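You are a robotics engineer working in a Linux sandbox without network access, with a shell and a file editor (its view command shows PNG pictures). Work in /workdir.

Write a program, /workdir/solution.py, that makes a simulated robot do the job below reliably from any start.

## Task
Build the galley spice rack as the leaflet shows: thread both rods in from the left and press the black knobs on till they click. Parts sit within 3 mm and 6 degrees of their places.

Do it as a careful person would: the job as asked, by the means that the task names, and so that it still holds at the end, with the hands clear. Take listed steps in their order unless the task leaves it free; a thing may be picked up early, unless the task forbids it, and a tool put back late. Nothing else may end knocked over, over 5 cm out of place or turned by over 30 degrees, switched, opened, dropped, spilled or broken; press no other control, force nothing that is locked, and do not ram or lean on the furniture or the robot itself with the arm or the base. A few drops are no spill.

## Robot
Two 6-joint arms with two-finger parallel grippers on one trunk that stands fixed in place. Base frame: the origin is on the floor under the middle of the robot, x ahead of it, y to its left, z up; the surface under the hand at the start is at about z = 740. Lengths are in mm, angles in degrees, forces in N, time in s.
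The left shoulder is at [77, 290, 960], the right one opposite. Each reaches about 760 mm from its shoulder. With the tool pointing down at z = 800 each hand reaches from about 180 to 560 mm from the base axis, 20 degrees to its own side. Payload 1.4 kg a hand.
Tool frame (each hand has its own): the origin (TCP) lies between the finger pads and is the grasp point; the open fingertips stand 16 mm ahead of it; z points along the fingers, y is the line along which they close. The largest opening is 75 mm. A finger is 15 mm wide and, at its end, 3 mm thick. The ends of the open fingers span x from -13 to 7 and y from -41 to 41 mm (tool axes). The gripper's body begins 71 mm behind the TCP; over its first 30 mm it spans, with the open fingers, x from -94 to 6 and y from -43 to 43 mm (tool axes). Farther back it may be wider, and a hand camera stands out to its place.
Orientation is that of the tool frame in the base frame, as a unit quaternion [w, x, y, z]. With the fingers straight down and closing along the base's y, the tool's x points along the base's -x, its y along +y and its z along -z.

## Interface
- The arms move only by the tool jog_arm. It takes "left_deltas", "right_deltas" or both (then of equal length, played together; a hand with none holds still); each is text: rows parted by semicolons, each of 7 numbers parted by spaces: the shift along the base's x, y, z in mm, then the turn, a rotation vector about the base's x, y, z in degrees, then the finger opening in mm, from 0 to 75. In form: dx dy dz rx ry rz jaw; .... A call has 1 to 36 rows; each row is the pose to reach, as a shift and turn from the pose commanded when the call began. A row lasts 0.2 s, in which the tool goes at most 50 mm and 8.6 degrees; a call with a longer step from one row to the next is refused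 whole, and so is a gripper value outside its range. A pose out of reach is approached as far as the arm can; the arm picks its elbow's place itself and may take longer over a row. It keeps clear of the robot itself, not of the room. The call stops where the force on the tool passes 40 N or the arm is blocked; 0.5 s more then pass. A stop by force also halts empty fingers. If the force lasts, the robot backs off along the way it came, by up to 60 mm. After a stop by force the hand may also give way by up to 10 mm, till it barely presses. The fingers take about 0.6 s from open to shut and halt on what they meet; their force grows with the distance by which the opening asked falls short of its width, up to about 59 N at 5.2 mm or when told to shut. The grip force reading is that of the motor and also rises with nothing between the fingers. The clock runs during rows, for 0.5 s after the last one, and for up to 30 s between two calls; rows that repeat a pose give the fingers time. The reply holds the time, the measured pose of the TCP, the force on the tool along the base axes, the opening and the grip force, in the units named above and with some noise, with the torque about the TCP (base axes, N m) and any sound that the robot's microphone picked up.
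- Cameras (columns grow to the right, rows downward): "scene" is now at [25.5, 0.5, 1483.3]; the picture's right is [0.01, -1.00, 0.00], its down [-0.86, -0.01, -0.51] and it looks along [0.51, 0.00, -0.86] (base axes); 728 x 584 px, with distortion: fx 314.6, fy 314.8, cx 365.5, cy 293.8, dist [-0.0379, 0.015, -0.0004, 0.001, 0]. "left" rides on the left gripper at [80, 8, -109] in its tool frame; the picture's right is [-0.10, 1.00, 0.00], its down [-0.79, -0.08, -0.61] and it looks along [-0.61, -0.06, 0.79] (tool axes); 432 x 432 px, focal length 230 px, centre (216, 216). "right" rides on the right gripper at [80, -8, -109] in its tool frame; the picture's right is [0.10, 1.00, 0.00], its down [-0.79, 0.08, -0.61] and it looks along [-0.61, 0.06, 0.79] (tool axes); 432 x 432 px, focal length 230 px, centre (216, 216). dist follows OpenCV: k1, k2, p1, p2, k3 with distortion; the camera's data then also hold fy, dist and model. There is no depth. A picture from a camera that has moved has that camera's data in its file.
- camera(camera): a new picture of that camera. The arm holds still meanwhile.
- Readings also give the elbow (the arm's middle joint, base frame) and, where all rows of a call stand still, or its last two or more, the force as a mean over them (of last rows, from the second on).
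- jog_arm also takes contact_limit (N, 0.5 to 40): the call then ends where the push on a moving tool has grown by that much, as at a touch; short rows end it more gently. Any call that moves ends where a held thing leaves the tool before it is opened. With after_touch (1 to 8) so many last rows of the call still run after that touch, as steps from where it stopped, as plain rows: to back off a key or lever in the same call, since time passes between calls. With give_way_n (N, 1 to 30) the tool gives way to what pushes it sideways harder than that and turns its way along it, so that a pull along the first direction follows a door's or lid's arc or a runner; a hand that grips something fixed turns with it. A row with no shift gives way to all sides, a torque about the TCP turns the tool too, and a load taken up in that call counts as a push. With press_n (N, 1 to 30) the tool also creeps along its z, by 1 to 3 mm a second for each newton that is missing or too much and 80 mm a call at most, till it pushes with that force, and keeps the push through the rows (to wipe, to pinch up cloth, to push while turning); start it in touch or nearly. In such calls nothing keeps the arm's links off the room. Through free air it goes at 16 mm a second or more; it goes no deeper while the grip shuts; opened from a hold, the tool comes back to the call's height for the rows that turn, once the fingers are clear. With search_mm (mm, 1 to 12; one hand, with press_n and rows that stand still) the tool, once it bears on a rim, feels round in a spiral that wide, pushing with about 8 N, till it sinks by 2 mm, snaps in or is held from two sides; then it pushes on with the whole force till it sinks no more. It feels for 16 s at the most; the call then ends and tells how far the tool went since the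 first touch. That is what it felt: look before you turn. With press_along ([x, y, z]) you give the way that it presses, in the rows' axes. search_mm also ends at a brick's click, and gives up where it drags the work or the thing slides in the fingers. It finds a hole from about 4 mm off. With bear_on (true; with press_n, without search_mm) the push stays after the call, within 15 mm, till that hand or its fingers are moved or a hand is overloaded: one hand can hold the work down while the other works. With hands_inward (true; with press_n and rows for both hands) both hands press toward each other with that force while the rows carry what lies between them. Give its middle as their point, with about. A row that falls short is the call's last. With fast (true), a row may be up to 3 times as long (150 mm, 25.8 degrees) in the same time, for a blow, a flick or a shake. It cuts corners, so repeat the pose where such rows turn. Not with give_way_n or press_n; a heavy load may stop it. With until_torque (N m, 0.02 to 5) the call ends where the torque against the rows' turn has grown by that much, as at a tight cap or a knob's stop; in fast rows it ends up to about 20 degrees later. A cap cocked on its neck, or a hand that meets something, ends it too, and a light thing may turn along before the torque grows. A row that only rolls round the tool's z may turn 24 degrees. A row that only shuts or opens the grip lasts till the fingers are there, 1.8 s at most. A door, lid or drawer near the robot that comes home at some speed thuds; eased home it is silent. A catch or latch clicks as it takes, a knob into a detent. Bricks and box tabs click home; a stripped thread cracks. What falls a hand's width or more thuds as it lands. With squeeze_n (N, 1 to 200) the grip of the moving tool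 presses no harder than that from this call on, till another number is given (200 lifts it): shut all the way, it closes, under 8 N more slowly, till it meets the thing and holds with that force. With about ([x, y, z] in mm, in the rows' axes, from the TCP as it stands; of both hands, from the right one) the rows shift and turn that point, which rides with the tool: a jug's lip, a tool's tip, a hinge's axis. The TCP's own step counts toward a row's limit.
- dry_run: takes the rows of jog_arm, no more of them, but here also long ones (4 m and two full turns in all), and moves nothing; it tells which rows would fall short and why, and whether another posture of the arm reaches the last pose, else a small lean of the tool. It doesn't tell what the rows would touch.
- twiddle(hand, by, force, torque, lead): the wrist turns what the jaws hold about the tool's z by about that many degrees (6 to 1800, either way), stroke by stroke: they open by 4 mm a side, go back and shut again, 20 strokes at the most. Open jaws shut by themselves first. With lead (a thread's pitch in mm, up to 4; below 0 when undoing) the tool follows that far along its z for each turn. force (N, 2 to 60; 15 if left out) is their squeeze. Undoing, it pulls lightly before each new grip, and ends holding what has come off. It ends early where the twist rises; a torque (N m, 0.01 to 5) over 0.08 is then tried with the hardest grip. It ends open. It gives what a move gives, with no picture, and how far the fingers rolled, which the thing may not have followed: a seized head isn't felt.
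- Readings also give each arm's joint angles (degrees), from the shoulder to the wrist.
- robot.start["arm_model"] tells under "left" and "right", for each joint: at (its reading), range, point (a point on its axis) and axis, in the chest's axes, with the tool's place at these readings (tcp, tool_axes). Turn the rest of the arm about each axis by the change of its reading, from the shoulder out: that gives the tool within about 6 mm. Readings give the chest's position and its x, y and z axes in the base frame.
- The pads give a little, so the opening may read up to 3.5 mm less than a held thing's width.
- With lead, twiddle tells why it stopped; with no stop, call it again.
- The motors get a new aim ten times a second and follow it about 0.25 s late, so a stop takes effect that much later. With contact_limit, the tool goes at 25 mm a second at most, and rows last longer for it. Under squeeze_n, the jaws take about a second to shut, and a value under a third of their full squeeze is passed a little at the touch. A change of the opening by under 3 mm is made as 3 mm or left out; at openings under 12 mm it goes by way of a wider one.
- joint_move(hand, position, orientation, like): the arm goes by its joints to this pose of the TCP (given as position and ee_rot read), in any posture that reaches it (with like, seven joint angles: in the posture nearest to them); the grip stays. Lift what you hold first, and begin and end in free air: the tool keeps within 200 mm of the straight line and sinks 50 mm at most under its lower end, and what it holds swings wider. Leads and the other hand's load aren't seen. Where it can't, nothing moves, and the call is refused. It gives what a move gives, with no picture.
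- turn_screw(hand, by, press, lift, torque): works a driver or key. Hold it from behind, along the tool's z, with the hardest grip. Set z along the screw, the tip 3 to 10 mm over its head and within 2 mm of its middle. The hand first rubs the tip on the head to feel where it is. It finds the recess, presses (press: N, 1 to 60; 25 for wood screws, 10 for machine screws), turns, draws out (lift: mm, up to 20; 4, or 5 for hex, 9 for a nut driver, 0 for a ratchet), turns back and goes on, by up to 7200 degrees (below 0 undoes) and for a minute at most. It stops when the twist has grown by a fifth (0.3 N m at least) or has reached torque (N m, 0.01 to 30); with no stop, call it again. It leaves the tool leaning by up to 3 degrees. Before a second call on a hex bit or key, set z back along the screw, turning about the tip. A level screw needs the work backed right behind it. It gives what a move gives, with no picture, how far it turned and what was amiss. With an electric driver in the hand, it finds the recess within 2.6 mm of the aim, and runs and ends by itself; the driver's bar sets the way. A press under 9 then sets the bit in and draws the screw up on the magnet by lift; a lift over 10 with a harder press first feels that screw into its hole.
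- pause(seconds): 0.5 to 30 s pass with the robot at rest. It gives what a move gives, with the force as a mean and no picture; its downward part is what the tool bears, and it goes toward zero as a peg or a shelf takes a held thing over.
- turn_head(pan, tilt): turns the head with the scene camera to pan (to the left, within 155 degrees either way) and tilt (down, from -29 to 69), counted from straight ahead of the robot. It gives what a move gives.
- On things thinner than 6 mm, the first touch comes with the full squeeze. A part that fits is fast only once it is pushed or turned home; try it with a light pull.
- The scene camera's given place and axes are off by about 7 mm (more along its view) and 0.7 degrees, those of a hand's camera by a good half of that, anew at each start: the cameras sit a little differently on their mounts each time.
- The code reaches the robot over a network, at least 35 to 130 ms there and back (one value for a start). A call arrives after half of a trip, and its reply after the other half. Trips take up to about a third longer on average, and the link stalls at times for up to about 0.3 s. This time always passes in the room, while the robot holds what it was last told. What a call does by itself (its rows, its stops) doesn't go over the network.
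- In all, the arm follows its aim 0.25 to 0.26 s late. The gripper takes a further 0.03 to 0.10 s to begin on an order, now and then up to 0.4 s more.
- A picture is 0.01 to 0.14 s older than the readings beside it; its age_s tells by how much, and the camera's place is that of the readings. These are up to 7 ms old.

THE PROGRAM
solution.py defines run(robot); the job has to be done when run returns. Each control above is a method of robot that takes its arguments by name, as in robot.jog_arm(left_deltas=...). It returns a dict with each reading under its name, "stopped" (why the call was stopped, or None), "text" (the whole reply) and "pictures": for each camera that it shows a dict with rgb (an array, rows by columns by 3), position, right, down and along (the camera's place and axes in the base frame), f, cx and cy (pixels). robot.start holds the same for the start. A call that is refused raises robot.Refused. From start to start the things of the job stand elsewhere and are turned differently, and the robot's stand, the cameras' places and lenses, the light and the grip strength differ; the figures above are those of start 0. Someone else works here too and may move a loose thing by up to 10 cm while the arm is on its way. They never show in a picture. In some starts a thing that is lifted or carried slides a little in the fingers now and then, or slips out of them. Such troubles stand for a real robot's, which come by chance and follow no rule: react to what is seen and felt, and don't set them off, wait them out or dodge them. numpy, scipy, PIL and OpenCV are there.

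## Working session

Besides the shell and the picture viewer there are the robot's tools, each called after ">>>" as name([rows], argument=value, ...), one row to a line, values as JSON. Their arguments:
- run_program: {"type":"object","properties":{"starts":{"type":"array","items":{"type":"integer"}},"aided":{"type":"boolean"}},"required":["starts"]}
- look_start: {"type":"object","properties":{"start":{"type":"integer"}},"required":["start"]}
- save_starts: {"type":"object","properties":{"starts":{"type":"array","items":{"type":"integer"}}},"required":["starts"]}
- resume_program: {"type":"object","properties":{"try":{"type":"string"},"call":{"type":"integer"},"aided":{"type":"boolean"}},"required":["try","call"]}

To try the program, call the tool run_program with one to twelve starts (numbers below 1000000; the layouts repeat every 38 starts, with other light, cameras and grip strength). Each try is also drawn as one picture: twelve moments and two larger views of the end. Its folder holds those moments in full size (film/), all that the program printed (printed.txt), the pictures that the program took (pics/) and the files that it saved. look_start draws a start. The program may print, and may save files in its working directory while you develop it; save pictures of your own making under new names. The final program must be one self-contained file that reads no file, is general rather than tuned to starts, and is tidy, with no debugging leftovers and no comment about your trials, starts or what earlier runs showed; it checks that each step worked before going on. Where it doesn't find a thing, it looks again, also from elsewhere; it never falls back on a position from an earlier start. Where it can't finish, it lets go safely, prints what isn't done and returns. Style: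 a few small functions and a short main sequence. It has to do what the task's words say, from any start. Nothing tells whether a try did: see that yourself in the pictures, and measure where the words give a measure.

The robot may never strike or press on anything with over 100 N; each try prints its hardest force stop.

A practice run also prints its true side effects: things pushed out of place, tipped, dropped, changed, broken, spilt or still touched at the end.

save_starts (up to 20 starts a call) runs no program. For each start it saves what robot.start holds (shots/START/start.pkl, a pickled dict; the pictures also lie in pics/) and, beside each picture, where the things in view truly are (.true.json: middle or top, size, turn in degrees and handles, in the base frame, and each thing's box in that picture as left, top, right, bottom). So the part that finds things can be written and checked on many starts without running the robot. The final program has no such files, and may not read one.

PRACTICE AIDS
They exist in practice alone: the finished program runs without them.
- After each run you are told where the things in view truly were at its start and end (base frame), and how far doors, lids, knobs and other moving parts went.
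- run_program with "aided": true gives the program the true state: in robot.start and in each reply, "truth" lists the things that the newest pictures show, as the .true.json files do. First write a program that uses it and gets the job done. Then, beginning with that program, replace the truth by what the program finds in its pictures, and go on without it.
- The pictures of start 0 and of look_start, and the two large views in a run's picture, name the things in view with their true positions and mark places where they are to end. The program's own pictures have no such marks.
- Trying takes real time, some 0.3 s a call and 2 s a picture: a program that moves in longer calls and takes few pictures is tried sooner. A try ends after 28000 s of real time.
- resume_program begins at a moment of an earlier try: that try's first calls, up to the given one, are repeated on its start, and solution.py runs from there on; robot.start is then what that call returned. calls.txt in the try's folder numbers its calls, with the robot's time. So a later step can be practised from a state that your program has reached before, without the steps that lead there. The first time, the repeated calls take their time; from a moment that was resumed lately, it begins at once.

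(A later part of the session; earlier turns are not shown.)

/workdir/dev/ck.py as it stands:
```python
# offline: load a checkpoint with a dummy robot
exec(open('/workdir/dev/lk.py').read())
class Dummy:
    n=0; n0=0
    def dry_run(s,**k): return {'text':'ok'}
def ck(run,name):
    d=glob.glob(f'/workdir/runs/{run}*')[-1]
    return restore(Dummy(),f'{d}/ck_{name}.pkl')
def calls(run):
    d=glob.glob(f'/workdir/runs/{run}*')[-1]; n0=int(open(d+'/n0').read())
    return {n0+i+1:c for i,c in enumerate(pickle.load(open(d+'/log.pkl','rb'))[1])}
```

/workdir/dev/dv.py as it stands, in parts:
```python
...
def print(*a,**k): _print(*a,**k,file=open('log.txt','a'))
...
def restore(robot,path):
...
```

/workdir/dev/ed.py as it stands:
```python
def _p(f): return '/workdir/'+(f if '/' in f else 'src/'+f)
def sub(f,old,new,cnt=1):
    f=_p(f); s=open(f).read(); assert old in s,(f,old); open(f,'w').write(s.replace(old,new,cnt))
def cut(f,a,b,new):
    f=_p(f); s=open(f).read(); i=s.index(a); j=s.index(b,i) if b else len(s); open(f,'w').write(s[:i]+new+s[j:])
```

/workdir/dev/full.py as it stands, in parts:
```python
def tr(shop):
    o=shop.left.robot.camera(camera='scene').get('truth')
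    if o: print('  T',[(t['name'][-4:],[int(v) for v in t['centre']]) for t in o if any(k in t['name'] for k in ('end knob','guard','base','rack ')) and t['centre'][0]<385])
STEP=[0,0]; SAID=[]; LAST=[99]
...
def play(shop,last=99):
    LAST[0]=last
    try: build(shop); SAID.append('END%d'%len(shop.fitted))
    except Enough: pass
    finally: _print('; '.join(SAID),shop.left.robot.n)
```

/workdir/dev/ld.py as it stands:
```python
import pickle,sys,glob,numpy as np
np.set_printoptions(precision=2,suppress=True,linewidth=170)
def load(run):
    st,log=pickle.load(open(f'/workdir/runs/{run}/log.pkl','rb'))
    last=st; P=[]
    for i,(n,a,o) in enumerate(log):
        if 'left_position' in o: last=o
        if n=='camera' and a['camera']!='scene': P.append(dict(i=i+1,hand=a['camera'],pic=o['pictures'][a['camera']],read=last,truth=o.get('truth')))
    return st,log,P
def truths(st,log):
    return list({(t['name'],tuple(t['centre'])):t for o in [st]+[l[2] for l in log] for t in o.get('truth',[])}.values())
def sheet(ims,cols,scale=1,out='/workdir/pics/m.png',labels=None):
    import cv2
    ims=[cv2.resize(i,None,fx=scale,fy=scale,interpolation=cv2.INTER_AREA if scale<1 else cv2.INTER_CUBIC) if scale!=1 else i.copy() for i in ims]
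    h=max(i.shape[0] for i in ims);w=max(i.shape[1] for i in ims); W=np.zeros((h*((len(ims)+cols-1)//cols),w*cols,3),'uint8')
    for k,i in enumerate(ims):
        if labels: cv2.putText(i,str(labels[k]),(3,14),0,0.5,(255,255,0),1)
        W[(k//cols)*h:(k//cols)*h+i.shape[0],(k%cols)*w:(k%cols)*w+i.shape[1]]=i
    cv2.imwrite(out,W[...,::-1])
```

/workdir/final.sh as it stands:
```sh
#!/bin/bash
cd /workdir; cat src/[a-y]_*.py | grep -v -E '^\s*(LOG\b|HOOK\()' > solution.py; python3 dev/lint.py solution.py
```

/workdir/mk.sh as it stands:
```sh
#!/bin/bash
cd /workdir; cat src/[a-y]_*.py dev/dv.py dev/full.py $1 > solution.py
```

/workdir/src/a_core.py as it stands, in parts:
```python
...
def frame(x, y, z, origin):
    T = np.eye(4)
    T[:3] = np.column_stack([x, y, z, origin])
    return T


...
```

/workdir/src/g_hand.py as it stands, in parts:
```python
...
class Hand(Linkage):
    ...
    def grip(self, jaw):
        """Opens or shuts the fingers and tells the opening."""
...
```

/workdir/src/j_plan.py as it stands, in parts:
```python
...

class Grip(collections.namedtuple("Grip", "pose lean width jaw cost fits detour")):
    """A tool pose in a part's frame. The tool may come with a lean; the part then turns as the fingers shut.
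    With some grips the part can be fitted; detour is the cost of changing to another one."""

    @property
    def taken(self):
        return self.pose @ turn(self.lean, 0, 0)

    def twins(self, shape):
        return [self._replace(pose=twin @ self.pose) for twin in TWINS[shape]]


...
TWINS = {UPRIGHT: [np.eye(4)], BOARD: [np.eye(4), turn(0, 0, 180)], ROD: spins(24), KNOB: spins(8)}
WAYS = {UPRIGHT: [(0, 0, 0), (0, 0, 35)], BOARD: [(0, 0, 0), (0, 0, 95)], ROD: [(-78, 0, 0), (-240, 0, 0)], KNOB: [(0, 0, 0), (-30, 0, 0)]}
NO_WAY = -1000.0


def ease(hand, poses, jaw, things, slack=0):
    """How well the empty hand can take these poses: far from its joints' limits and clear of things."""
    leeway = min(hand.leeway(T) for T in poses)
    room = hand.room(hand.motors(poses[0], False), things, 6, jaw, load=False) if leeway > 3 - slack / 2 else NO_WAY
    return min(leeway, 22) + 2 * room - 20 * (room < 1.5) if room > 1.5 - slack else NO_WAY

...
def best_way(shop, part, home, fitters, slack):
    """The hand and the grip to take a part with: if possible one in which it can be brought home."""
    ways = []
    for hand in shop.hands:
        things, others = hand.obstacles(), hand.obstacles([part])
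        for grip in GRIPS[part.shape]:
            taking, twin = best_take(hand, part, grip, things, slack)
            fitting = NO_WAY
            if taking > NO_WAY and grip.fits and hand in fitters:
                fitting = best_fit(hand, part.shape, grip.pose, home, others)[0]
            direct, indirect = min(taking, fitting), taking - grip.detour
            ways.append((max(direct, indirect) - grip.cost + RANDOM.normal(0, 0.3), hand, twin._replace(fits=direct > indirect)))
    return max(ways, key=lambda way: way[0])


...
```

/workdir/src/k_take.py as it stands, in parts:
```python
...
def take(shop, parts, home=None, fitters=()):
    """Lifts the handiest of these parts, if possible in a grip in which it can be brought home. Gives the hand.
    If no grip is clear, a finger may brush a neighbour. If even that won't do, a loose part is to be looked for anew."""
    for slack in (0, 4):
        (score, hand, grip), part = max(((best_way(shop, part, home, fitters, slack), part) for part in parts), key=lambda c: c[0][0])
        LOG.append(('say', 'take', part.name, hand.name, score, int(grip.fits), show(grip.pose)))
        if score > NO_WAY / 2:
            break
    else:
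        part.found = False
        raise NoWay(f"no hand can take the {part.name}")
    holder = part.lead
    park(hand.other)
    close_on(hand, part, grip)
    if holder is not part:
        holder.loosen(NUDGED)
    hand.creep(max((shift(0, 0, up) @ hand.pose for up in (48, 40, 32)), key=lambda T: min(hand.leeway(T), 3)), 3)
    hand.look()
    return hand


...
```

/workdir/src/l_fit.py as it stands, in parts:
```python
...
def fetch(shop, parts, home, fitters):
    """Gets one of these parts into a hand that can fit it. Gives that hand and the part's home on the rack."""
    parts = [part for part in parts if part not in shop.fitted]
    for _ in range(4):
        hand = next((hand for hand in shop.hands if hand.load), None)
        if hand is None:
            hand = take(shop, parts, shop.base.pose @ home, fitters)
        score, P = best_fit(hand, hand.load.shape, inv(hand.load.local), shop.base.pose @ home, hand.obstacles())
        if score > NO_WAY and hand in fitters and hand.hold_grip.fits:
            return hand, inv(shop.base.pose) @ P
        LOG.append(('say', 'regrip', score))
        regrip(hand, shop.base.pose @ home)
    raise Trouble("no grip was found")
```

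```bash
cd /workdir && python3 - <<'E'
exec(open('dev/ed.py').read())
cut('src/j_plan.py','class Grip(','    @property','''NO_WAY = -1000.0


class Grip(collections.namedtuple("Grip", "pose lean width jaw cost fits detour needs", defaults=[NO_WAY])):
    """A tool pose in a part's frame. The tool may come with a lean; the part then turns as the fingers shut.
    With some grips the part can be fitted, given the ease that this needs; detour is the cost of changing to another one."""

''')
sub('src/j_plan.py','''(-30, 0, 0)]}
NO_WAY = -1000.0
''','''(-30, 0, 0)]}
''')
sub('src/j_plan.py','twin._replace(fits=direct > indirect)','twin._replace(needs=NO_WAY if direct > indirect else 15)')
sub('src/l_fit.py','if score > NO_WAY and hand in fitters and hand.hold_grip.fits:','if score > hand.hold_grip.needs and hand in fitters and hand.hold_grip.fits:')
sub('src/k_take.py','score, int(grip.fits), show','score, int(grip.fits), grip.needs, show')
E
grep -n "fits\b" src/*.py | grep -v f_world | cut -c1-170
cat > dev/e31.py <<'E'
def main(robot):
    LOUD[:]=[0,'say']; shop=restore(robot,'/workdir/runs/093_start32/ck_1x3.pkl'); STEP[0]=0
    shop.left.hold_grip=shop.left.hold_grip._replace(fits=True,needs=15)
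    play(shop,3); tr(shop)
E
./mk.sh dev/e31.py
```

```text
src/j_plan.py:8:class Grip(collections.namedtuple("Grip", "pose lean width jaw cost fits detour needs", defaults=[NO_WAY])):
src/j_plan.py:104:            if taking > NO_WAY and grip.fits and hand in fitters:
src/j_plan.py:120:             if grip.fits and not grip.lean and best_fit(taker, part.shape, grip.pose, home, things)[0] > 20
src/k_take.py:33:        LOG.append(('say', 'take', part.name, hand.name, score, int(grip.fits), grip.needs, show(grip.pose)))
src/l_fit.py:100:def press(fits, force):
src/l_fit.py:104:    for fit in fits:
src/l_fit.py:110:    LOG.append(('say', 'press', force, *[f.offset.round(1) for f in fits]))
src/l_fit.py:111:    return "snap" in fits[0].hand.reply["text"]
src/l_fit.py:194:        hand.hold_grip = hand.hold_grip._replace(fits=False)
src/l_fit.py:254:        if score > hand.hold_grip.needs and hand in fitters and hand.hold_grip.fits:
```

>>> resume_program(try="093_start32", call=148, aided=true)

```text
start 32: the program ran to its end; ended at 625 s after 149 calls; force stops 0; side effects: none; picture: runs/096_start32/film.png
truly, at the start (base frame, mm): spice rack base middle [241.0, -174.0, 749.0], turned -96.0 degrees; rack upright middle [396.0, 133.0, 797.0], turned -84.0 degrees; rack upright middle [402.0, 82.0, 797.0], turned -84.0 degrees; rack upright middle [407.0, 30.0, 797.0], turned -84.0 degrees; rack back board middle [524.0, 6.0, 788.0], turned -104.0 degrees; guard rail rod middle [531.0, -312.0, 761.0], turned -82.0 degrees; guard rail rod middle [578.0, -305.0, 761.0], turned -82.0 degrees; rail end knob middle [447.0, -220.0, 750.0], turned 73.0 degrees; rail end knob middle [346.0, -361.0, 750.0], turned 83.0 degrees; battery gauge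 middle [430.0, 340.0, 759.0], turned -90.0 degrees; charging outlet middle [515.0, 350.0, 760.0], turned -90.0 degrees; switch panel middle [470.0, 535.0, 765.0], turned -90.0 degrees; power outlet middle [515.0, 280.0, 760.0], turned -90.0 degrees; dimmer unit middle [590.0, 350.0, 762.0], turned -90.0 degrees; dimmer knob middle [590.0, 280.0, 750.0], turned -90.0 degrees; upright holder middle [395.0, 81.0, 751.0], turned -84.0 degrees
truly, at the end (base frame, mm): spice rack base middle [311.0, -21.0, 749.0], turned -81.0 degrees; rack upright middle [312.0, -20.0, 792.0], turned -81.0 degrees; rack upright middle [297.0, 78.0, 792.0], turned -81.0 degrees; rack upright middle [328.0, -119.0, 792.0], turned -81.0 degrees; rack back board middle [524.0, 6.0, 788.0], turned -104.0 degrees; guard rail rod middle [531.0, -312.0, 761.0], turned -82.0 degrees; guard rail rod middle [578.0, -305.0, 761.0], turned -82.0 degrees; rail end knob middle [447.0, -220.0, 750.0], turned 73.0 degrees; rail end knob middle [346.0, -361.0, 750.0], turned 83.0 degrees; upright holder middle [394.0, 81.0, 751.0], turned -83.0 degrees; rail rest middle [554.0, -306.0, 751.0], turned -82.0 degrees; back board holder middle [524.0, 6.0, 752.0], turned -104.0 degrees; battery gauge middle [430.0, 340.0, 759.0], turned -90.0 degrees; power outlet middle [515.0, 280.0, 760.0], turned -90.0 degrees; leaflet middle [751.0, -69.0, 873.0], turned -90.0 degrees; charging outlet middle [515.0, 350.0, 760.0], turned -90.0 degrees
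1@195:upright can't be handed ov; 1@197:upright can't be handed ov; 1@197:upright can't be handed ov; 1@220:left arm finds no clear wa 296
```

```bash
cd /workdir && cp -r src old/src_ctx14a && ./final.sh && cp solution.py old/solution_14a.py && wc solution.py
```

```text
lines 2316 longest 148
print( [2310]
undefined set()
  2316  14457 110830 solution.py
```

>>> run_program(starts=[124,125,126,127,128,129,130,131,132,133])

```text
start 124: the program ran to its end; ended at 1152 s after 532 calls; force stops 0; side effects: none; picture: runs/097_start124/film.png
truly, at the start (base frame, mm): spice rack base middle [386.0, -51.0, 749.0], turned 29.0 degrees; rack upright middle [387.0, 231.0, 797.0], turned -78.0 degrees; rack upright middle [398.0, 180.0, 797.0], turned -78.0 degrees; rack upright middle [409.0, 129.0, 797.0], turned -78.0 degrees; rack back board middle [579.0, 129.0, 788.0], turned -98.0 degrees; guard rail rod middle [595.0, -201.0, 761.0], turned -114.0 degrees; guard rail rod middle [638.0, -220.0, 761.0], turned -114.0 degrees; rail end knob middle [408.0, -189.0, 750.0], turned 63.0 degrees; rail end knob middle [424.0, -233.0, 750.0], turned 85.0 degrees; battery gauge middle [480.0, 440.0, 759.0], turned -90.0 degrees; charging outlet middle [565.0, 450.0, 760.0], turned -90.0 degrees; upright holder middle [391.0, 178.0, 751.0], turned -78.0 degrees; power outlet middle [565.0, 380.0, 760.0], turned -90.0 degrees; switch panel middle [520.0, 635.0, 765.0], turned -90.0 degrees; rail rest middle [618.0, -208.0, 751.0], turned -114.0 degrees; dimmer unit middle [640.0, 450.0, 762.0], turned -90.0 degrees
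truly, at the end (base frame, mm): spice rack base middle [303.0, -3.0, 749.0], turned -86.0 degrees; rack upright middle [304.0, -3.0, 792.0], turned -87.0 degrees; rack upright middle [298.0, 97.0, 792.0], turned -86.0 degrees; rack upright middle [310.0, -103.0, 793.0], turned -86.0 degrees; rack back board middle [332.0, -1.0, 801.0], turned -86.0 degrees; guard rail rod middle [276.0, -8.0, 785.0], turned -177.0 degrees; guard rail rod middle [276.0, -7.0, 817.0], turned -176.0 degrees; rail end knob middle [283.0, -119.0, 817.0], turned -176.0 degrees; rail end knob middle [283.0, -120.0, 785.0], turned -177.0 degrees; battery gauge middle [480.0, 440.0, 759.0], turned -90.0 degrees; upright holder middle [392.0, 178.0, 751.0], turned -78.0 degrees; power outlet middle [565.0, 380.0, 760.0], turned -90.0 degrees; charging outlet middle [565.0, 450.0, 760.0], turned -90.0 degrees; switch panel middle [520.0, 635.0, 765.0], turned -90.0 degrees; dimmer knob middle [640.0, 380.0, 750.0], turned -90.0 degrees; dimmer unit middle [640.0, 450.0, 762.0], turned -90.0 degrees

start 125: the program ran to its end; ended at 1235 s after 571 calls; force stops 0; side effects: none; picture: runs/097_start125/film.png
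truly, at the start (base frame, mm): spice rack base middle [449.0, 58.0, 749.0], turned 163.0 degrees; rack upright middle [403.0, 338.0, 797.0], turned -64.0 degrees; rack upright middle [426.0, 292.0, 797.0], turned -64.0 degrees; rack upright middle [450.0, 245.0, 797.0], turned -64.0 degrees; rack back board middle [601.0, 279.0, 788.0], turned -59.0 degrees; guard rail rod middle [623.0, -123.0, 761.0], turned -88.0 degrees; guard rail rod middle [670.0, -121.0, 761.0], turned -88.0 degrees; rail end knob middle [533.0, -169.0, 750.0], turned 108.0 degrees; rail end knob middle [518.0, -109.0, 750.0], turned 125.0 degrees; battery gauge middle [480.0, 490.0, 759.0], turned -90.0 degrees; upright holder middle [420.0, 289.0, 751.0], turned -64.0 degrees; charging outlet middle [565.0, 500.0, 760.0], turned -90.0 degrees; power outlet middle [565.0, 430.0, 760.0], turned -90.0 degrees; switch panel middle [520.0, 685.0, 765.0], turned -90.0 degrees
truly, at the end (base frame, mm): spice rack base middle [314.0, -30.0, 749.0], turned -89.0 degrees; rack upright middle [318.0, -130.0, 793.0], turned -89.0 degrees; rack upright middle [313.0, 69.0, 793.0], turned -88.0 degrees; rack upright middle [315.0, -30.0, 792.0], turned -89.0 degrees; rack back board middle [343.0, -30.0, 801.0], turned -89.0 degrees; guard rail rod middle [287.0, -33.0, 785.0], turned -179.0 degrees; guard rail rod middle [287.0, -35.0, 817.0], turned -179.0 degrees; rail end knob middle [290.0, -146.0, 785.0], turned -180.0 degrees; rail end knob middle [290.0, -148.0, 817.0], turned 4.0 degrees; upright holder middle [419.0, 288.0, 751.0], turned -63.0 degrees; battery gauge middle [480.0, 490.0, 759.0], turned -90.0 degrees; power outlet middle [565.0, 430.0, 760.0], turned -90.0 degrees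; charging outlet middle [565.0, 500.0, 760.0], turned -90.0 degrees; back board holder middle [599.0, 278.0, 752.0], turned -59.0 degrees; dimmer knob middle [640.0, 430.0, 750.0], turned -90.0 degrees

start 126: the program ran to its end; ended at 1092 s after 500 calls; force stops 0; side effects: none; picture: runs/097_start126/film.png
truly, at the start (base frame, mm): spice rack base middle [405.0, -78.0, 749.0], turned -157.0 degrees; rack upright middle [506.0, 170.0, 797.0], turned -115.0 degrees; rack upright middle [484.0, 123.0, 797.0], turned -115.0 degrees; rack upright middle [461.0, 76.0, 797.0], turned -115.0 degrees; rack back board middle [628.0, 82.0, 788.0], turned -109.0 degrees; guard rail rod middle [570.0, -223.0, 761.0], turned -87.0 degrees; guard rail rod middle [618.0, -221.0, 761.0], turned -87.0 degrees; rail end knob middle [475.0, -196.0, 750.0], turned 75.0 degrees; rail end knob middle [505.0, -258.0, 750.0], turned 71.0 degrees; upright holder middle [477.0, 126.0, 751.0], turned -115.0 degrees; rail rest middle [594.0, -220.0, 751.0], turned -87.0 degrees; battery gauge middle [480.0, 390.0, 759.0], turned -90.0 degrees; back board holder middle [628.0, 82.0, 752.0], turned -109.0 degrees; power outlet middle [565.0, 330.0, 760.0], turned -90.0 degrees; charging outlet middle [565.0, 400.0, 760.0], turned -90.0 degrees; dimmer knob middle [640.0, 330.0, 750.0], turned -90.0 degrees
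truly, at the end (base frame, mm): spice rack base middle [321.0, -18.0, 749.0], turned -90.0 degrees; rack upright middle [321.0, -118.0, 793.0], turned -91.0 degrees; rack upright middle [322.0, -18.0, 792.0], turned -91.0 degrees; rack upright middle [323.0, 81.0, 793.0], turned -90.0 degrees; rack back board middle [350.0, -19.0, 801.0], turned -90.0 degrees; guard rail rod middle [294.0, -21.0, 785.0], turned 179.0 degrees; guard rail rod middle [294.0, -22.0, 817.0], turned 179.0 degrees; rail end knob middle [293.0, -134.0, 817.0], turned 18.0 degrees; rail end knob middle [293.0, -134.0, 785.0], turned 179.0 degrees; battery gauge middle [480.0, 390.0, 759.0], turned -90.0 degrees; charging outlet middle [565.0, 400.0, 760.0], turned -90.0 degrees; power outlet middle [565.0, 330.0, 760.0], turned -90.0 degrees; switch panel middle [520.0, 585.0, 765.0], turned -90.0 degrees; upright holder middle [477.0, 126.0, 751.0], turned -115.0 degrees; dimmer unit middle [640.0, 400.0, 762.0], turned -90.0 degrees; rail rest middle [600.0, -224.0, 751.0], turned -90.0 degrees

start 127: the program ran to its end; ended at 1176 s after 525 calls; force stops 0; side effects: none; picture: runs/097_start127/film.png
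truly, at the start (base frame, mm): spice rack base middle [328.0, -41.0, 749.0], turned 45.0 degrees; rack upright middle [429.0, 242.0, 797.0], turned -108.0 degrees; rack upright middle [414.0, 192.0, 797.0], turned -108.0 degrees; rack upright middle [398.0, 143.0, 797.0], turned -108.0 degrees; rack back board middle [591.0, 97.0, 788.0], turned -68.0 degrees; guard rail rod middle [552.0, -188.0, 761.0], turned -116.0 degrees; guard rail rod middle [595.0, -209.0, 761.0], turned -116.0 degrees; rail end knob middle [463.0, -237.0, 750.0], turned 71.0 degrees; rail end knob middle [456.0, -298.0, 750.0], turned 110.0 degrees; upright holder middle [407.0, 194.0, 751.0], turned -108.0 degrees; back board holder middle [591.0, 97.0, 752.0], turned -68.0 degrees; power outlet middle [515.0, 330.0, 760.0], turned -90.0 degrees; battery gauge middle [430.0, 390.0, 759.0], turned -90.0 degrees; charging outlet middle [515.0, 400.0, 760.0], turned -90.0 degrees; dimmer knob middle [590.0, 330.0, 750.0], turned -90.0 degrees
truly, at the end (base frame, mm): spice rack base middle [327.0, -27.0, 749.0], turned -85.0 degrees; rack upright middle [319.0, 72.0, 793.0], turned -85.0 degrees; rack upright middle [328.0, -27.0, 792.0], turned -85.0 degrees; rack upright middle [337.0, -126.0, 793.0], turned -85.0 degrees; rack back board middle [356.0, -25.0, 801.0], turned -85.0 degrees; guard rail rod middle [300.0, -31.0, 785.0], turned -175.0 degrees; guard rail rod middle [300.0, -31.0, 817.0], turned -175.0 degrees; rail end knob middle [310.0, -143.0, 785.0], turned 6.0 degrees; rail end knob middle [310.0, -143.0, 817.0], turned -176.0 degrees; battery gauge middle [430.0, 390.0, 759.0], turned -90.0 degrees; upright holder middle [406.0, 194.0, 751.0], turned -108.0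 degrees; charging outlet middle [515.0, 400.0, 760.0], turned -90.0 degrees; power outlet middle [515.0, 330.0, 760.0], turned -90.0 degrees; switch panel middle [470.0, 585.0, 765.0], turned -90.0 degrees; dimmer unit middle [590.0, 400.0, 762.0], turned -90.0 degrees; dimmer knob middle [590.0, 330.0, 750.0], turned -90.0 degrees

start 128: the program ran to its end; ended at 1223 s after 562 calls; force stops 0; side effects: none; picture: runs/097_start128/film.png
truly, at the start (base frame, mm): spice rack base middle [422.0, -37.0, 749.0], turned -124.0 degrees; rack upright middle [490.0, 275.0, 797.0], turned -94.0 degrees; rack upright middle [487.0, 223.0, 797.0], turned -94.0 degrees; rack upright middle [483.0, 171.0, 797.0], turned -94.0 degrees; rack back board middle [610.0, 147.0, 788.0], turned -75.0 degrees; guard rail rod middle [595.0, -154.0, 761.0], turned -106.0 degrees; guard rail rod middle [641.0, -167.0, 761.0], turned -106.0 degrees; rail end knob middle [431.0, -211.0, 750.0], turned 120.0 degrees; rail end knob middle [490.0, -282.0, 750.0], turned 113.0 degrees; battery gauge middle [480.0, 440.0, 759.0], turned -90.0 degrees; charging outlet middle [565.0, 450.0, 760.0], turned -90.0 degrees; switch panel middle [520.0, 635.0, 765.0], turned -90.0 degrees; power outlet middle [565.0, 380.0, 760.0], turned -90.0 degrees; upright holder middle [480.0, 224.0, 751.0], turned -94.0 degrees; rail rest middle [619.0, -158.0, 751.0], turned -106.0 degrees; dimmer unit middle [640.0, 450.0, 762.0], turned -90.0 degrees
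truly, at the end (base frame, mm): spice rack base middle [315.0, -15.0, 749.0], turned -88.0 degrees; rack upright middle [314.0, 84.0, 792.0], turned -89.0 degrees; rack upright middle [319.0, -115.0, 792.0], turned -89.0 degrees; rack upright middle [316.0, -15.0, 792.0], turned -89.0 degrees; rack back board middle [344.0, -14.0, 801.0], turned -89.0 degrees; guard rail rod middle [288.0, -18.0, 785.0], turned -179.0 degrees; guard rail rod middle [288.0, -19.0, 817.0], turned -179.0 degrees; rail end knob middle [291.0, -130.0, 785.0], turned -179.0 degrees; rail end knob middle [291.0, -132.0, 817.0], turned -179.0 degrees; battery gauge middle [480.0, 440.0, 759.0], turned -90.0 degrees; upright holder middle [479.0, 224.0, 751.0], turned -94.0 degrees; power outlet middle [565.0, 380.0, 760.0], turned -90.0 degrees; charging outlet middle [565.0, 450.0, 760.0], turned -90.0 degrees; switch panel middle [520.0, 635.0, 765.0], turned -90.0 degrees; dimmer knob middle [640.0, 380.0, 750.0], turned -90.0 degrees

start 129: the program ran to its end; ended at 1326 s after 589 calls; force stops 0; side effects: none; picture: runs/097_start129/film.png
truly, at the start (base frame, mm): spice rack base middle [413.0, -84.0, 749.0], turned 6.0 degrees; rack upright middle [298.0, 124.0, 797.0], turned -53.0 degrees; rack upright middle [329.0, 83.0, 797.0], turned -53.0 degrees; rack upright middle [360.0, 41.0, 797.0], turned -53.0 degrees; rack back board middle [548.0, 152.0, 788.0], turned -88.0 degrees; guard rail rod middle [566.0, -203.0, 761.0], turned -90.0 degrees; guard rail rod middle [614.0, -203.0, 761.0], turned -90.0 degrees; rail end knob middle [325.0, -256.0, 750.0], turned 59.0 degrees; rail end knob middle [491.0, -169.0, 750.0], turned 73.0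 degrees; battery gauge middle [430.0, 390.0, 759.0], turned -90.0 degrees; switch panel middle [470.0, 585.0, 765.0], turned -90.0 degrees; charging outlet middle [515.0, 400.0, 760.0], turned -90.0 degrees; power outlet middle [515.0, 330.0, 760.0], turned -90.0 degrees; upright holder middle [323.0, 79.0, 751.0], turned -53.0 degrees; dimmer unit middle [590.0, 400.0, 762.0], turned -90.0 degrees; rail rest middle [590.0, -200.0, 751.0], turned -90.0 degrees
truly, at the end (base frame, mm): spice rack base middle [331.0, -172.0, 749.0], turned -106.0 degrees; rack upright middle [304.0, -268.0, 793.0], turned -106.0 degrees; rack upright middle [332.0, -172.0, 792.0], turned -106.0 degrees; rack upright middle [359.0, -76.0, 793.0], turned -106.0 degrees; rack back board middle [358.0, -180.0, 801.0], turned -106.0 degrees; guard rail rod middle [304.0, -166.0, 785.0], turned 164.0 degrees; guard rail rod middle [304.0, -168.0, 817.0], turned 164.0 degrees; rail end knob middle [273.0, -274.0, 785.0], turned -16.0 degrees; rail end knob middle [273.0, -276.0, 817.0], turned -16.0 degrees; battery gauge middle [430.0, 390.0, 759.0], turned -90.0 degrees; charging outlet middle [515.0, 400.0, 760.0], turned -90.0 degrees; power outlet middle [515.0, 330.0, 760.0], turned -90.0 degrees; switch panel middle [470.0, 585.0, 765.0], turned -90.0 degrees; upright holder middle [323.0, 78.0, 751.0], turned -54.0 degrees; dimmer unit middle [590.0, 400.0, 762.0], turned -90.0 degrees; dimmer knob middle [590.0, 330.0, 750.0], turned -90.0 degrees

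start 130: the program ran to its end; ended at 1160 s after 531 calls; force stops 0; side effects: none; picture: runs/097_start130/film.png
truly, at the start (base frame, mm): spice rack base middle [331.0, -53.0, 749.0], turned -17.0 degrees; rack upright middle [433.0, 284.0, 797.0], turned -120.0 degrees; rack upright middle [407.0, 239.0, 797.0], turned -120.0 degrees; rack upright middle [381.0, 194.0, 797.0], turned -120.0 degrees; rack back board middle [549.0, 91.0, 788.0], turned -58.0 degrees; guard rail rod middle [544.0, -168.0, 761.0], turned -99.0 degrees; guard rail rod middle [592.0, -175.0, 761.0], turned -99.0 degrees; rail end knob middle [369.0, -156.0, 750.0], turned 82.0 degrees; rail end knob middle [319.0, -221.0, 750.0], turned 71.0 degrees; upright holder middle [401.0, 243.0, 751.0], turned -120.0 degrees; rail rest middle [568.0, -169.0, 751.0], turned -99.0 degrees; back board holder middle [549.0, 91.0, 752.0], turned -58.0 degrees; power outlet middle [515.0, 380.0, 760.0], turned -90.0 degrees; battery gauge middle [430.0, 440.0, 759.0], turned -90.0 degrees; dimmer knob middle [590.0, 380.0, 750.0], turned -90.0 degrees; charging outlet middle [515.0, 450.0, 760.0], turned -90.0 degrees
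truly, at the end (base frame, mm): spice rack base middle [344.0, -7.0, 749.0], turned -83.0 degrees; rack upright middle [357.0, -106.0, 792.0], turned -84.0 degrees; rack upright middle [346.0, -7.0, 792.0], turned -84.0 degrees; rack upright middle [334.0, 92.0, 793.0], turned -83.0 degrees; rack back board middle [374.0, -4.0, 801.0], turned -83.0 degrees; guard rail rod middle [318.0, -12.0, 785.0], turned -173.0 degrees; guard rail rod middle [318.0, -14.0, 817.0], turned -173.0 degrees; rail end knob middle [331.0, -126.0, 817.0], turned 180.0 degrees; rail end knob middle [331.0, -124.0, 785.0], turned -173.0 degrees; battery gauge middle [430.0, 440.0, 759.0], turned -90.0 degrees; upright holder middle [400.0, 243.0, 751.0], turned -120.0 degrees; power outlet middle [515.0, 380.0, 760.0], turned -90.0 degrees; charging outlet middle [515.0, 450.0, 760.0], turned -90.0 degrees; dimmer knob middle [590.0, 380.0, 750.0], turned -90.0 degrees; switch panel middle [470.0, 635.0, 765.0], turned -90.0 degrees; dimmer unit middle [590.0, 450.0, 762.0], turned -90.0 degrees

start 131: the program ran to its end; ended at 1366 s after 596 calls; force stops 0; side effects: none; picture: runs/097_start131/film.png
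truly, at the start (base frame, mm): spice rack base middle [330.0, -90.0, 749.0], turned 100.0 degrees; rack upright middle [479.0, 76.0, 797.0], turned -91.0 degrees; rack upright middle [479.0, 24.0, 797.0], turned -91.0 degrees; rack upright middle [478.0, -28.0, 797.0], turned -91.0 degrees; rack back board middle [590.0, 100.0, 788.0], turned -99.0 degrees; guard rail rod middle [547.0, -315.0, 761.0], turned -82.0 degrees; guard rail rod middle [595.0, -308.0, 761.0], turned -82.0 degrees; rail end knob middle [386.0, -303.0, 750.0], turned 75.0 degrees; rail end knob middle [334.0, -339.0, 750.0], turned 117.0 degrees; battery gauge middle [430.0, 340.0, 759.0], turned -90.0 degrees; switch panel middle [470.0, 535.0, 765.0], turned -90.0 degrees; charging outlet middle [515.0, 350.0, 760.0], turned -90.0 degrees; power outlet middle [515.0, 280.0, 760.0], turned -90.0 degrees; dimmer unit middle [590.0, 350.0, 762.0], turned -90.0 degrees; rail rest middle [571.0, -309.0, 751.0], turned -82.0 degrees; dimmer knob middle [590.0, 280.0, 750.0], turned -90.0 degrees
truly, at the end (base frame, mm): spice rack base middle [360.0, -17.0, 749.0], turned -88.0 degrees; rack upright middle [361.0, -17.0, 792.0], turned -88.0 degrees; rack upright middle [365.0, -117.0, 792.0], turned -88.0 degrees; rack upright middle [358.0, 82.0, 793.0], turned -88.0 degrees; rack back board middle [390.0, -17.0, 801.0], turned -88.0 degrees; guard rail rod middle [334.0, -21.0, 785.0], turned 2.0 degrees; guard rail rod middle [334.0, -21.0, 817.0], turned 2.0 degrees; rail end knob middle [337.0, -133.0, 817.0], turned 4.0 degrees; rail end knob middle [337.0, -134.0, 785.0], turned -178.0 degrees; battery gauge middle [430.0, 340.0, 759.0], turned -90.0 degrees; charging outlet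 middle [515.0, 350.0, 760.0], turned -90.0 degrees; switch panel middle [470.0, 535.0, 765.0], turned -90.0 degrees; power outlet middle [515.0, 280.0, 760.0], turned -90.0 degrees; rail rest middle [570.0, -309.0, 751.0], turned -82.0 degrees; dimmer unit middle [590.0, 350.0, 762.0], turned -90.0 degrees; dimmer knob middle [590.0, 280.0, 750.0], turned -90.0 degrees

start 132: the program ran to its end; ended at 1316 s after 602 calls; force stops 0; side effects: none; picture: runs/097_start132/film.png
truly, at the start (base frame, mm): spice rack base middle [369.0, -119.0, 749.0], turned 154.0 degrees; rack upright middle [454.0, 148.0, 797.0], turned -100.0 degrees; rack upright middle [445.0, 97.0, 797.0], turned -100.0 degrees; rack upright middle [435.0, 46.0, 797.0], turned -100.0 degrees; rack back board middle [582.0, -26.0, 788.0], turned -71.0 degrees; guard rail rod middle [560.0, -292.0, 761.0], turned -94.0 degrees; guard rail rod middle [608.0, -296.0, 761.0], turned -94.0 degrees; rail end knob middle [328.0, -294.0, 750.0], turned 98.0 degrees; rail end knob middle [378.0, -397.0, 750.0], turned 56.0 degrees; battery gauge middle [430.0, 290.0, 759.0], turned -90.0 degrees; switch panel middle [470.0, 485.0, 765.0], turned -90.0 degrees; charging outlet middle [515.0, 300.0, 760.0], turned -90.0 degrees; power outlet middle [515.0, 230.0, 760.0], turned -90.0 degrees; dimmer unit middle [590.0, 300.0, 762.0], turned -90.0 degrees; rail rest middle [584.0, -292.0, 751.0], turned -94.0 degrees; upright holder middle [438.0, 98.0, 751.0], turned -100.0 degrees
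truly, at the end (base frame, mm): spice rack base middle [325.0, -27.0, 749.0], turned -88.0 degrees; rack upright middle [326.0, -27.0, 792.0], turned -88.0 degrees; rack upright middle [329.0, -126.0, 793.0], turned -88.0 degrees; rack upright middle [323.0, 73.0, 792.0], turned -88.0 degrees; rack back board middle [354.0, -26.0, 801.0], turned -88.0 degrees; guard rail rod middle [298.0, -30.0, 785.0], turned 2.0 degrees; guard rail rod middle [298.0, -29.0, 817.0], turned -178.0 degrees; rail end knob middle [302.0, -141.0, 817.0], turned -174.0 degrees; rail end knob middle [302.0, -143.0, 785.0], turned -171.0 degrees; battery gauge middle [430.0, 290.0, 759.0], turned -90.0 degrees; switch panel middle [470.0, 485.0, 765.0], turned -90.0 degrees; charging outlet middle [515.0, 300.0, 760.0], turned -90.0 degrees; power outlet middle [515.0, 230.0, 760.0], turned -90.0 degrees; dimmer unit middle [590.0, 300.0, 762.0], turned -90.0 degrees; upright holder middle [437.0, 98.0, 751.0], turned -100.0 degrees; dimmer knob middle [590.0, 230.0, 750.0], turned -90.0 degrees

start 133: the program ran to its end; ended at 1261 s after 569 calls; force stops 0; side effects: none; picture: runs/097_start133/film.png
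truly, at the start (base frame, mm): spice rack base middle [370.0, -44.0, 749.0], turned -90.0 degrees; rack upright middle [336.0, 233.0, 797.0], turned -62.0 degrees; rack upright middle [360.0, 188.0, 797.0], turned -62.0 degrees; rack upright middle [385.0, 142.0, 797.0], turned -62.0 degrees; rack back board middle [562.0, 180.0, 788.0], turned -117.0 degrees; guard rail rod middle [562.0, -178.0, 761.0], turned -110.0 degrees; guard rail rod middle [607.0, -194.0, 761.0], turned -110.0 degrees; rail end knob middle [320.0, -196.0, 750.0], turned 124.0 degrees; rail end knob middle [393.0, -207.0, 750.0], turned 86.0 degrees; battery gauge middle [430.0, 440.0, 759.0], turned -90.0 degrees; charging outlet middle [515.0, 450.0, 760.0], turned -90.0 degrees; power outlet middle [515.0, 380.0, 760.0], turned -90.0 degrees; rail rest middle [585.0, -184.0, 751.0], turned -110.0 degrees; switch panel middle [470.0, 635.0, 765.0], turned -90.0 degrees; upright holder middle [354.0, 184.0, 751.0], turned -62.0 degrees; dimmer unit middle [590.0, 450.0, 762.0], turned -90.0 degrees
truly, at the end (base frame, mm): spice rack base middle [359.0, -60.0, 749.0], turned -90.0 degrees; rack upright middle [361.0, 40.0, 792.0], turned -90.0 degrees; rack upright middle [361.0, -60.0, 792.0], turned -91.0 degrees; rack upright middle [360.0, -160.0, 793.0], turned -91.0 degrees; rack back board middle [389.0, -60.0, 801.0], turned 90.0 degrees; guard rail rod middle [333.0, -62.0, 785.0], turned 180.0 degrees; guard rail rod middle [333.0, -61.0, 817.0], turned 180.0 degrees; rail end knob middle [332.0, -174.0, 817.0], turned -1.0 degrees; rail end knob middle [332.0, -174.0, 785.0], turned -1.0 degrees; battery gauge middle [430.0, 440.0, 759.0], turned -90.0 degrees; upright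 holder middle [353.0, 185.0, 751.0], turned -62.0 degrees; power outlet middle [515.0, 380.0, 760.0], turned -90.0 degrees; charging outlet middle [515.0, 450.0, 760.0], turned -90.0 degrees; switch panel middle [470.0, 635.0, 765.0], turned -90.0 degrees; dimmer knob middle [590.0, 380.0, 750.0], turned -90.0 degrees; dimmer unit middle [590.0, 450.0, 762.0], turned -90.0 degrees
```

```bash
cd /workdir; ls runs/097_start133 | head; cat runs/097_start*/printed.txt; sed -n 1,6p runs/097_start133/calls.txt | cut -c1-250; grep -il "thud\|heard\|left the tool" runs/097_start*/* 2>/dev/null | head
```

```text
calls.txt
film
film.png
pics
printed.txt
solution.py
1 0.1 s dry_run
2 2.2 s jog_arm
3 2.3 s dry_run
4 5.5 s jog_arm
5 5.8 s dry_run
6 10.0 s jog_arm
```

View /workdir/runs/097_start133/film.png

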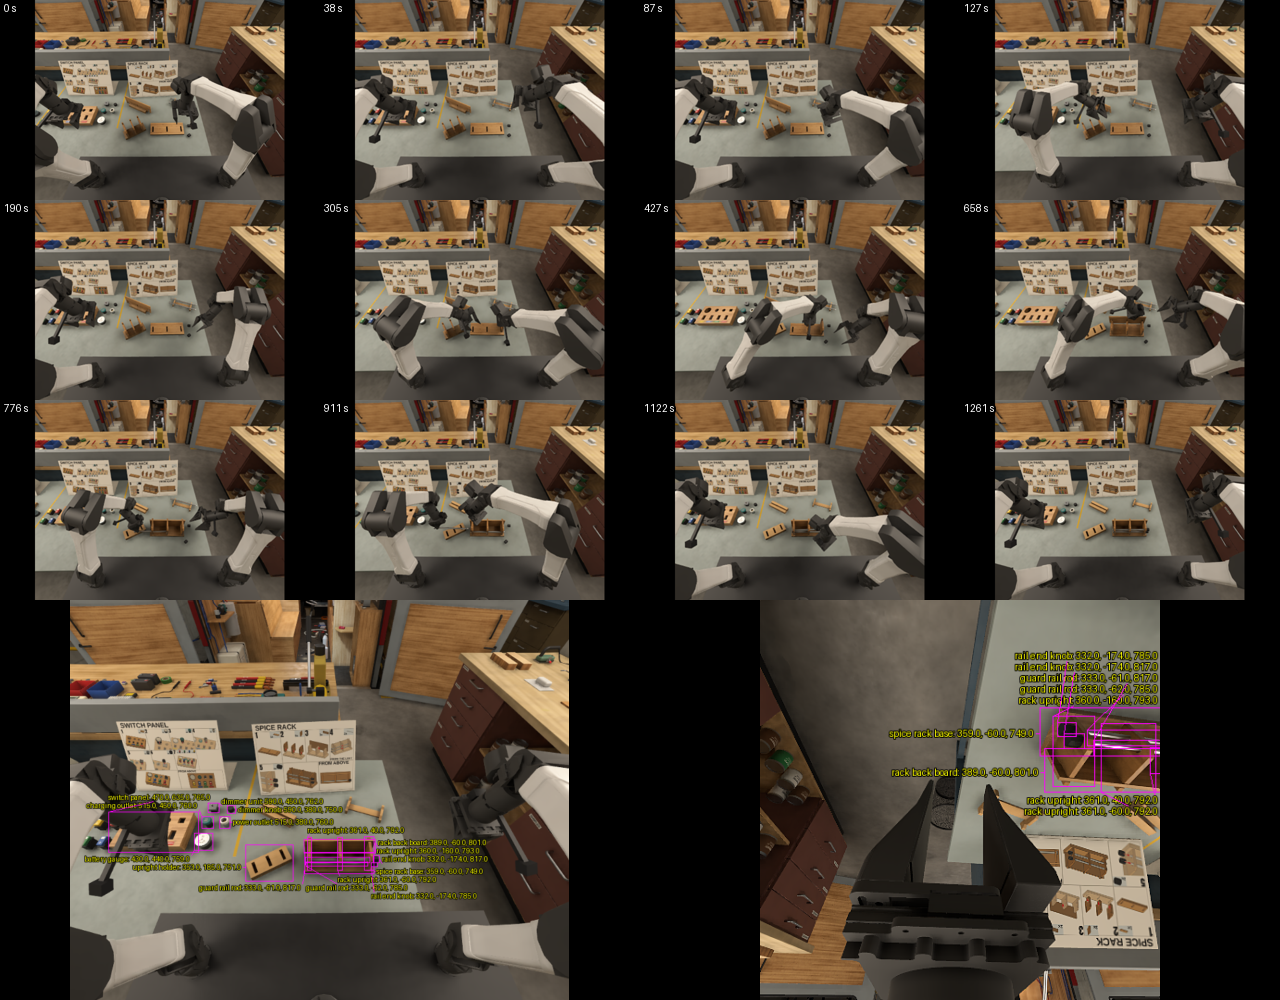

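```bash
cd /workdir && cat dev/pv.py; ls runs/097_start126/pics | grep png | tail -8; ls runs/097_start126/film; python3 - <<'E'
exec(open('/workdir/dev/ck.py').read())
import glob
for d in sorted(glob.glob('/workdir/runs/076_start*'))[:12]:
    try: L=pickle.load(open(d+'/log.pkl','rb'))[1]
    except Exception as e: continue
    for n,a,o in L[::-1]:
        K=[t for t in o.get('truth',[]) if 'end knob' in t['name'] or 'guard' in t['name']]
        if len(K)==4: print(d[-7:],[(t['name'][-4:],t['yaw'],t['tilt']) for t in K]); break
print(K[-1])
E
```

```text
# pv.py RUN scale picture-names...
import sys,glob; sys.path.insert(0,'/workdir/dev')
from ld import *
import cv2
run=sorted(glob.glob(f'/workdir/runs/{sys.argv[1]}*'))[-1]
sheet([cv2.imread(glob.glob(f'{run}/pics/{int(i):03d}_*.png')[0])[:,:,::-1] for i in sys.argv[3:]],4,float(sys.argv[2]),labels=sys.argv[3:])
515_right.png
519_left.png
522_left.png
535_right.png
537_right.png
539_left.png
540_right.png
548_right.png
00_0s.png
01_44s.png
02_88s.png
03_134s.png
04_191s.png
05_275s.png
06_345s.png
07_479s.png
08_660s.png
09_814s.png
10_956s.png
11_1092s.pngTraceback (most recent call last):
  File "<stdin>", line 9, in <module>
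NameError: name 'K' is not defined
```

```bash
cd /workdir && python3 - <<'E'
import cv2,numpy as np
ims=[cv2.imread(f'runs/097_start126/pics/{n}.png') for n in ('540_right','548_right')]
cv2.imwrite('pics/m.png',np.hstack([cv2.resize(i,None,fx=1.5,fy=1.5,interpolation=cv2.INTER_CUBIC) for i in ims]))
E
python3 - <<'E'
exec(open('/workdir/dev/ck.py').read())
import glob
for d in sorted(glob.glob('/workdir/runs/0[6-8]*_start*')):
    try: L=pickle.load(open(d+'/log.pkl','rb'))[1]
    except Exception as e: continue
    for n,a,o in L[::-1][:3]:
        K=[t for t in o.get('truth',[]) if ('end knob' in t['name'] or 'guard' in t['name']) and t['centre'][2]>780]
        if len(K)==4: print(d[-11:],[(t['name'][-4:],t['yaw'],t['tilt']) for t in K]); break
E
```

```text
084_start10 [(' rod', -170.0, 90), (' rod', -170.0, 90), ('knob', -173.0, 90), ('knob', 10.0, 90)]
084_start15 [(' rod', 165.0, 90), (' rod', 165.0, 90), ('knob', 165.0, 90), ('knob', 165.0, 90)]
/084_start9 [(' rod', -171.0, 90), (' rod', 9.0, 90), ('knob', 11.0, 90), ('knob', 10.0, 90)]
085_start17 [(' rod', 0.0, 90), (' rod', 0.0, 90), ('knob', -180.0, 90), ('knob', -176.0, 90)]
085_start18 [(' rod', 3.0, 90), (' rod', 3.0, 90), ('knob', 160.0, 90), ('knob', 153.0, 90)]
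085_start19 [(' rod', -179.0, 90), (' rod', 1.0, 90), ('knob', -160.0, 90), ('knob', -1.0, 90)]
085_start20 [(' rod', -176.0, 90), (' rod', -176.0, 90), ('knob', 3.0, 90), ('knob', -176.0, 90)]
085_start21 [(' rod', -176.0, 90), (' rod', 4.0, 90), ('knob', 5.0, 90), ('knob', -176.0, 90)]
085_start22 [(' rod', -179.0, 90), (' rod', -179.0, 90), ('knob', -179.0, 90), ('knob', -179.0, 90)]
086_start23 [(' rod', -176.0, 90), (' rod', -176.0, 90), ('knob', 3.0, 90), ('knob', 3.0, 90)]
086_start25 [(' rod', -1.0, 90), (' rod', 179.0, 90), ('knob', 179.0, 90), ('knob', 167.0, 90)]
086_start26 [(' rod', -173.0, 90), (' rod', -173.0, 90), ('knob', -176.0, 90), ('knob', -175.0, 90)]
086_start27 [(' rod', -176.0, 91), (' rod', -177.0, 91), ('knob', 106.0, 91), ('knob', 85.0, 91)]
086_start28 [(' rod', 4.0, 90), (' rod', 4.0, 90), ('knob', -176.0, 90), ('knob', 178.0, 90)]
086_start29 [(' rod', -180.0, 90), (' rod', -180.0, 90), ('knob', -180.0, 90), ('knob', 178.0, 90)]
086_start30 [(' rod', -178.0, 90), (' rod', -178.0, 90), ('knob', -178.0, 90), ('knob', 0.0, 90)]
```

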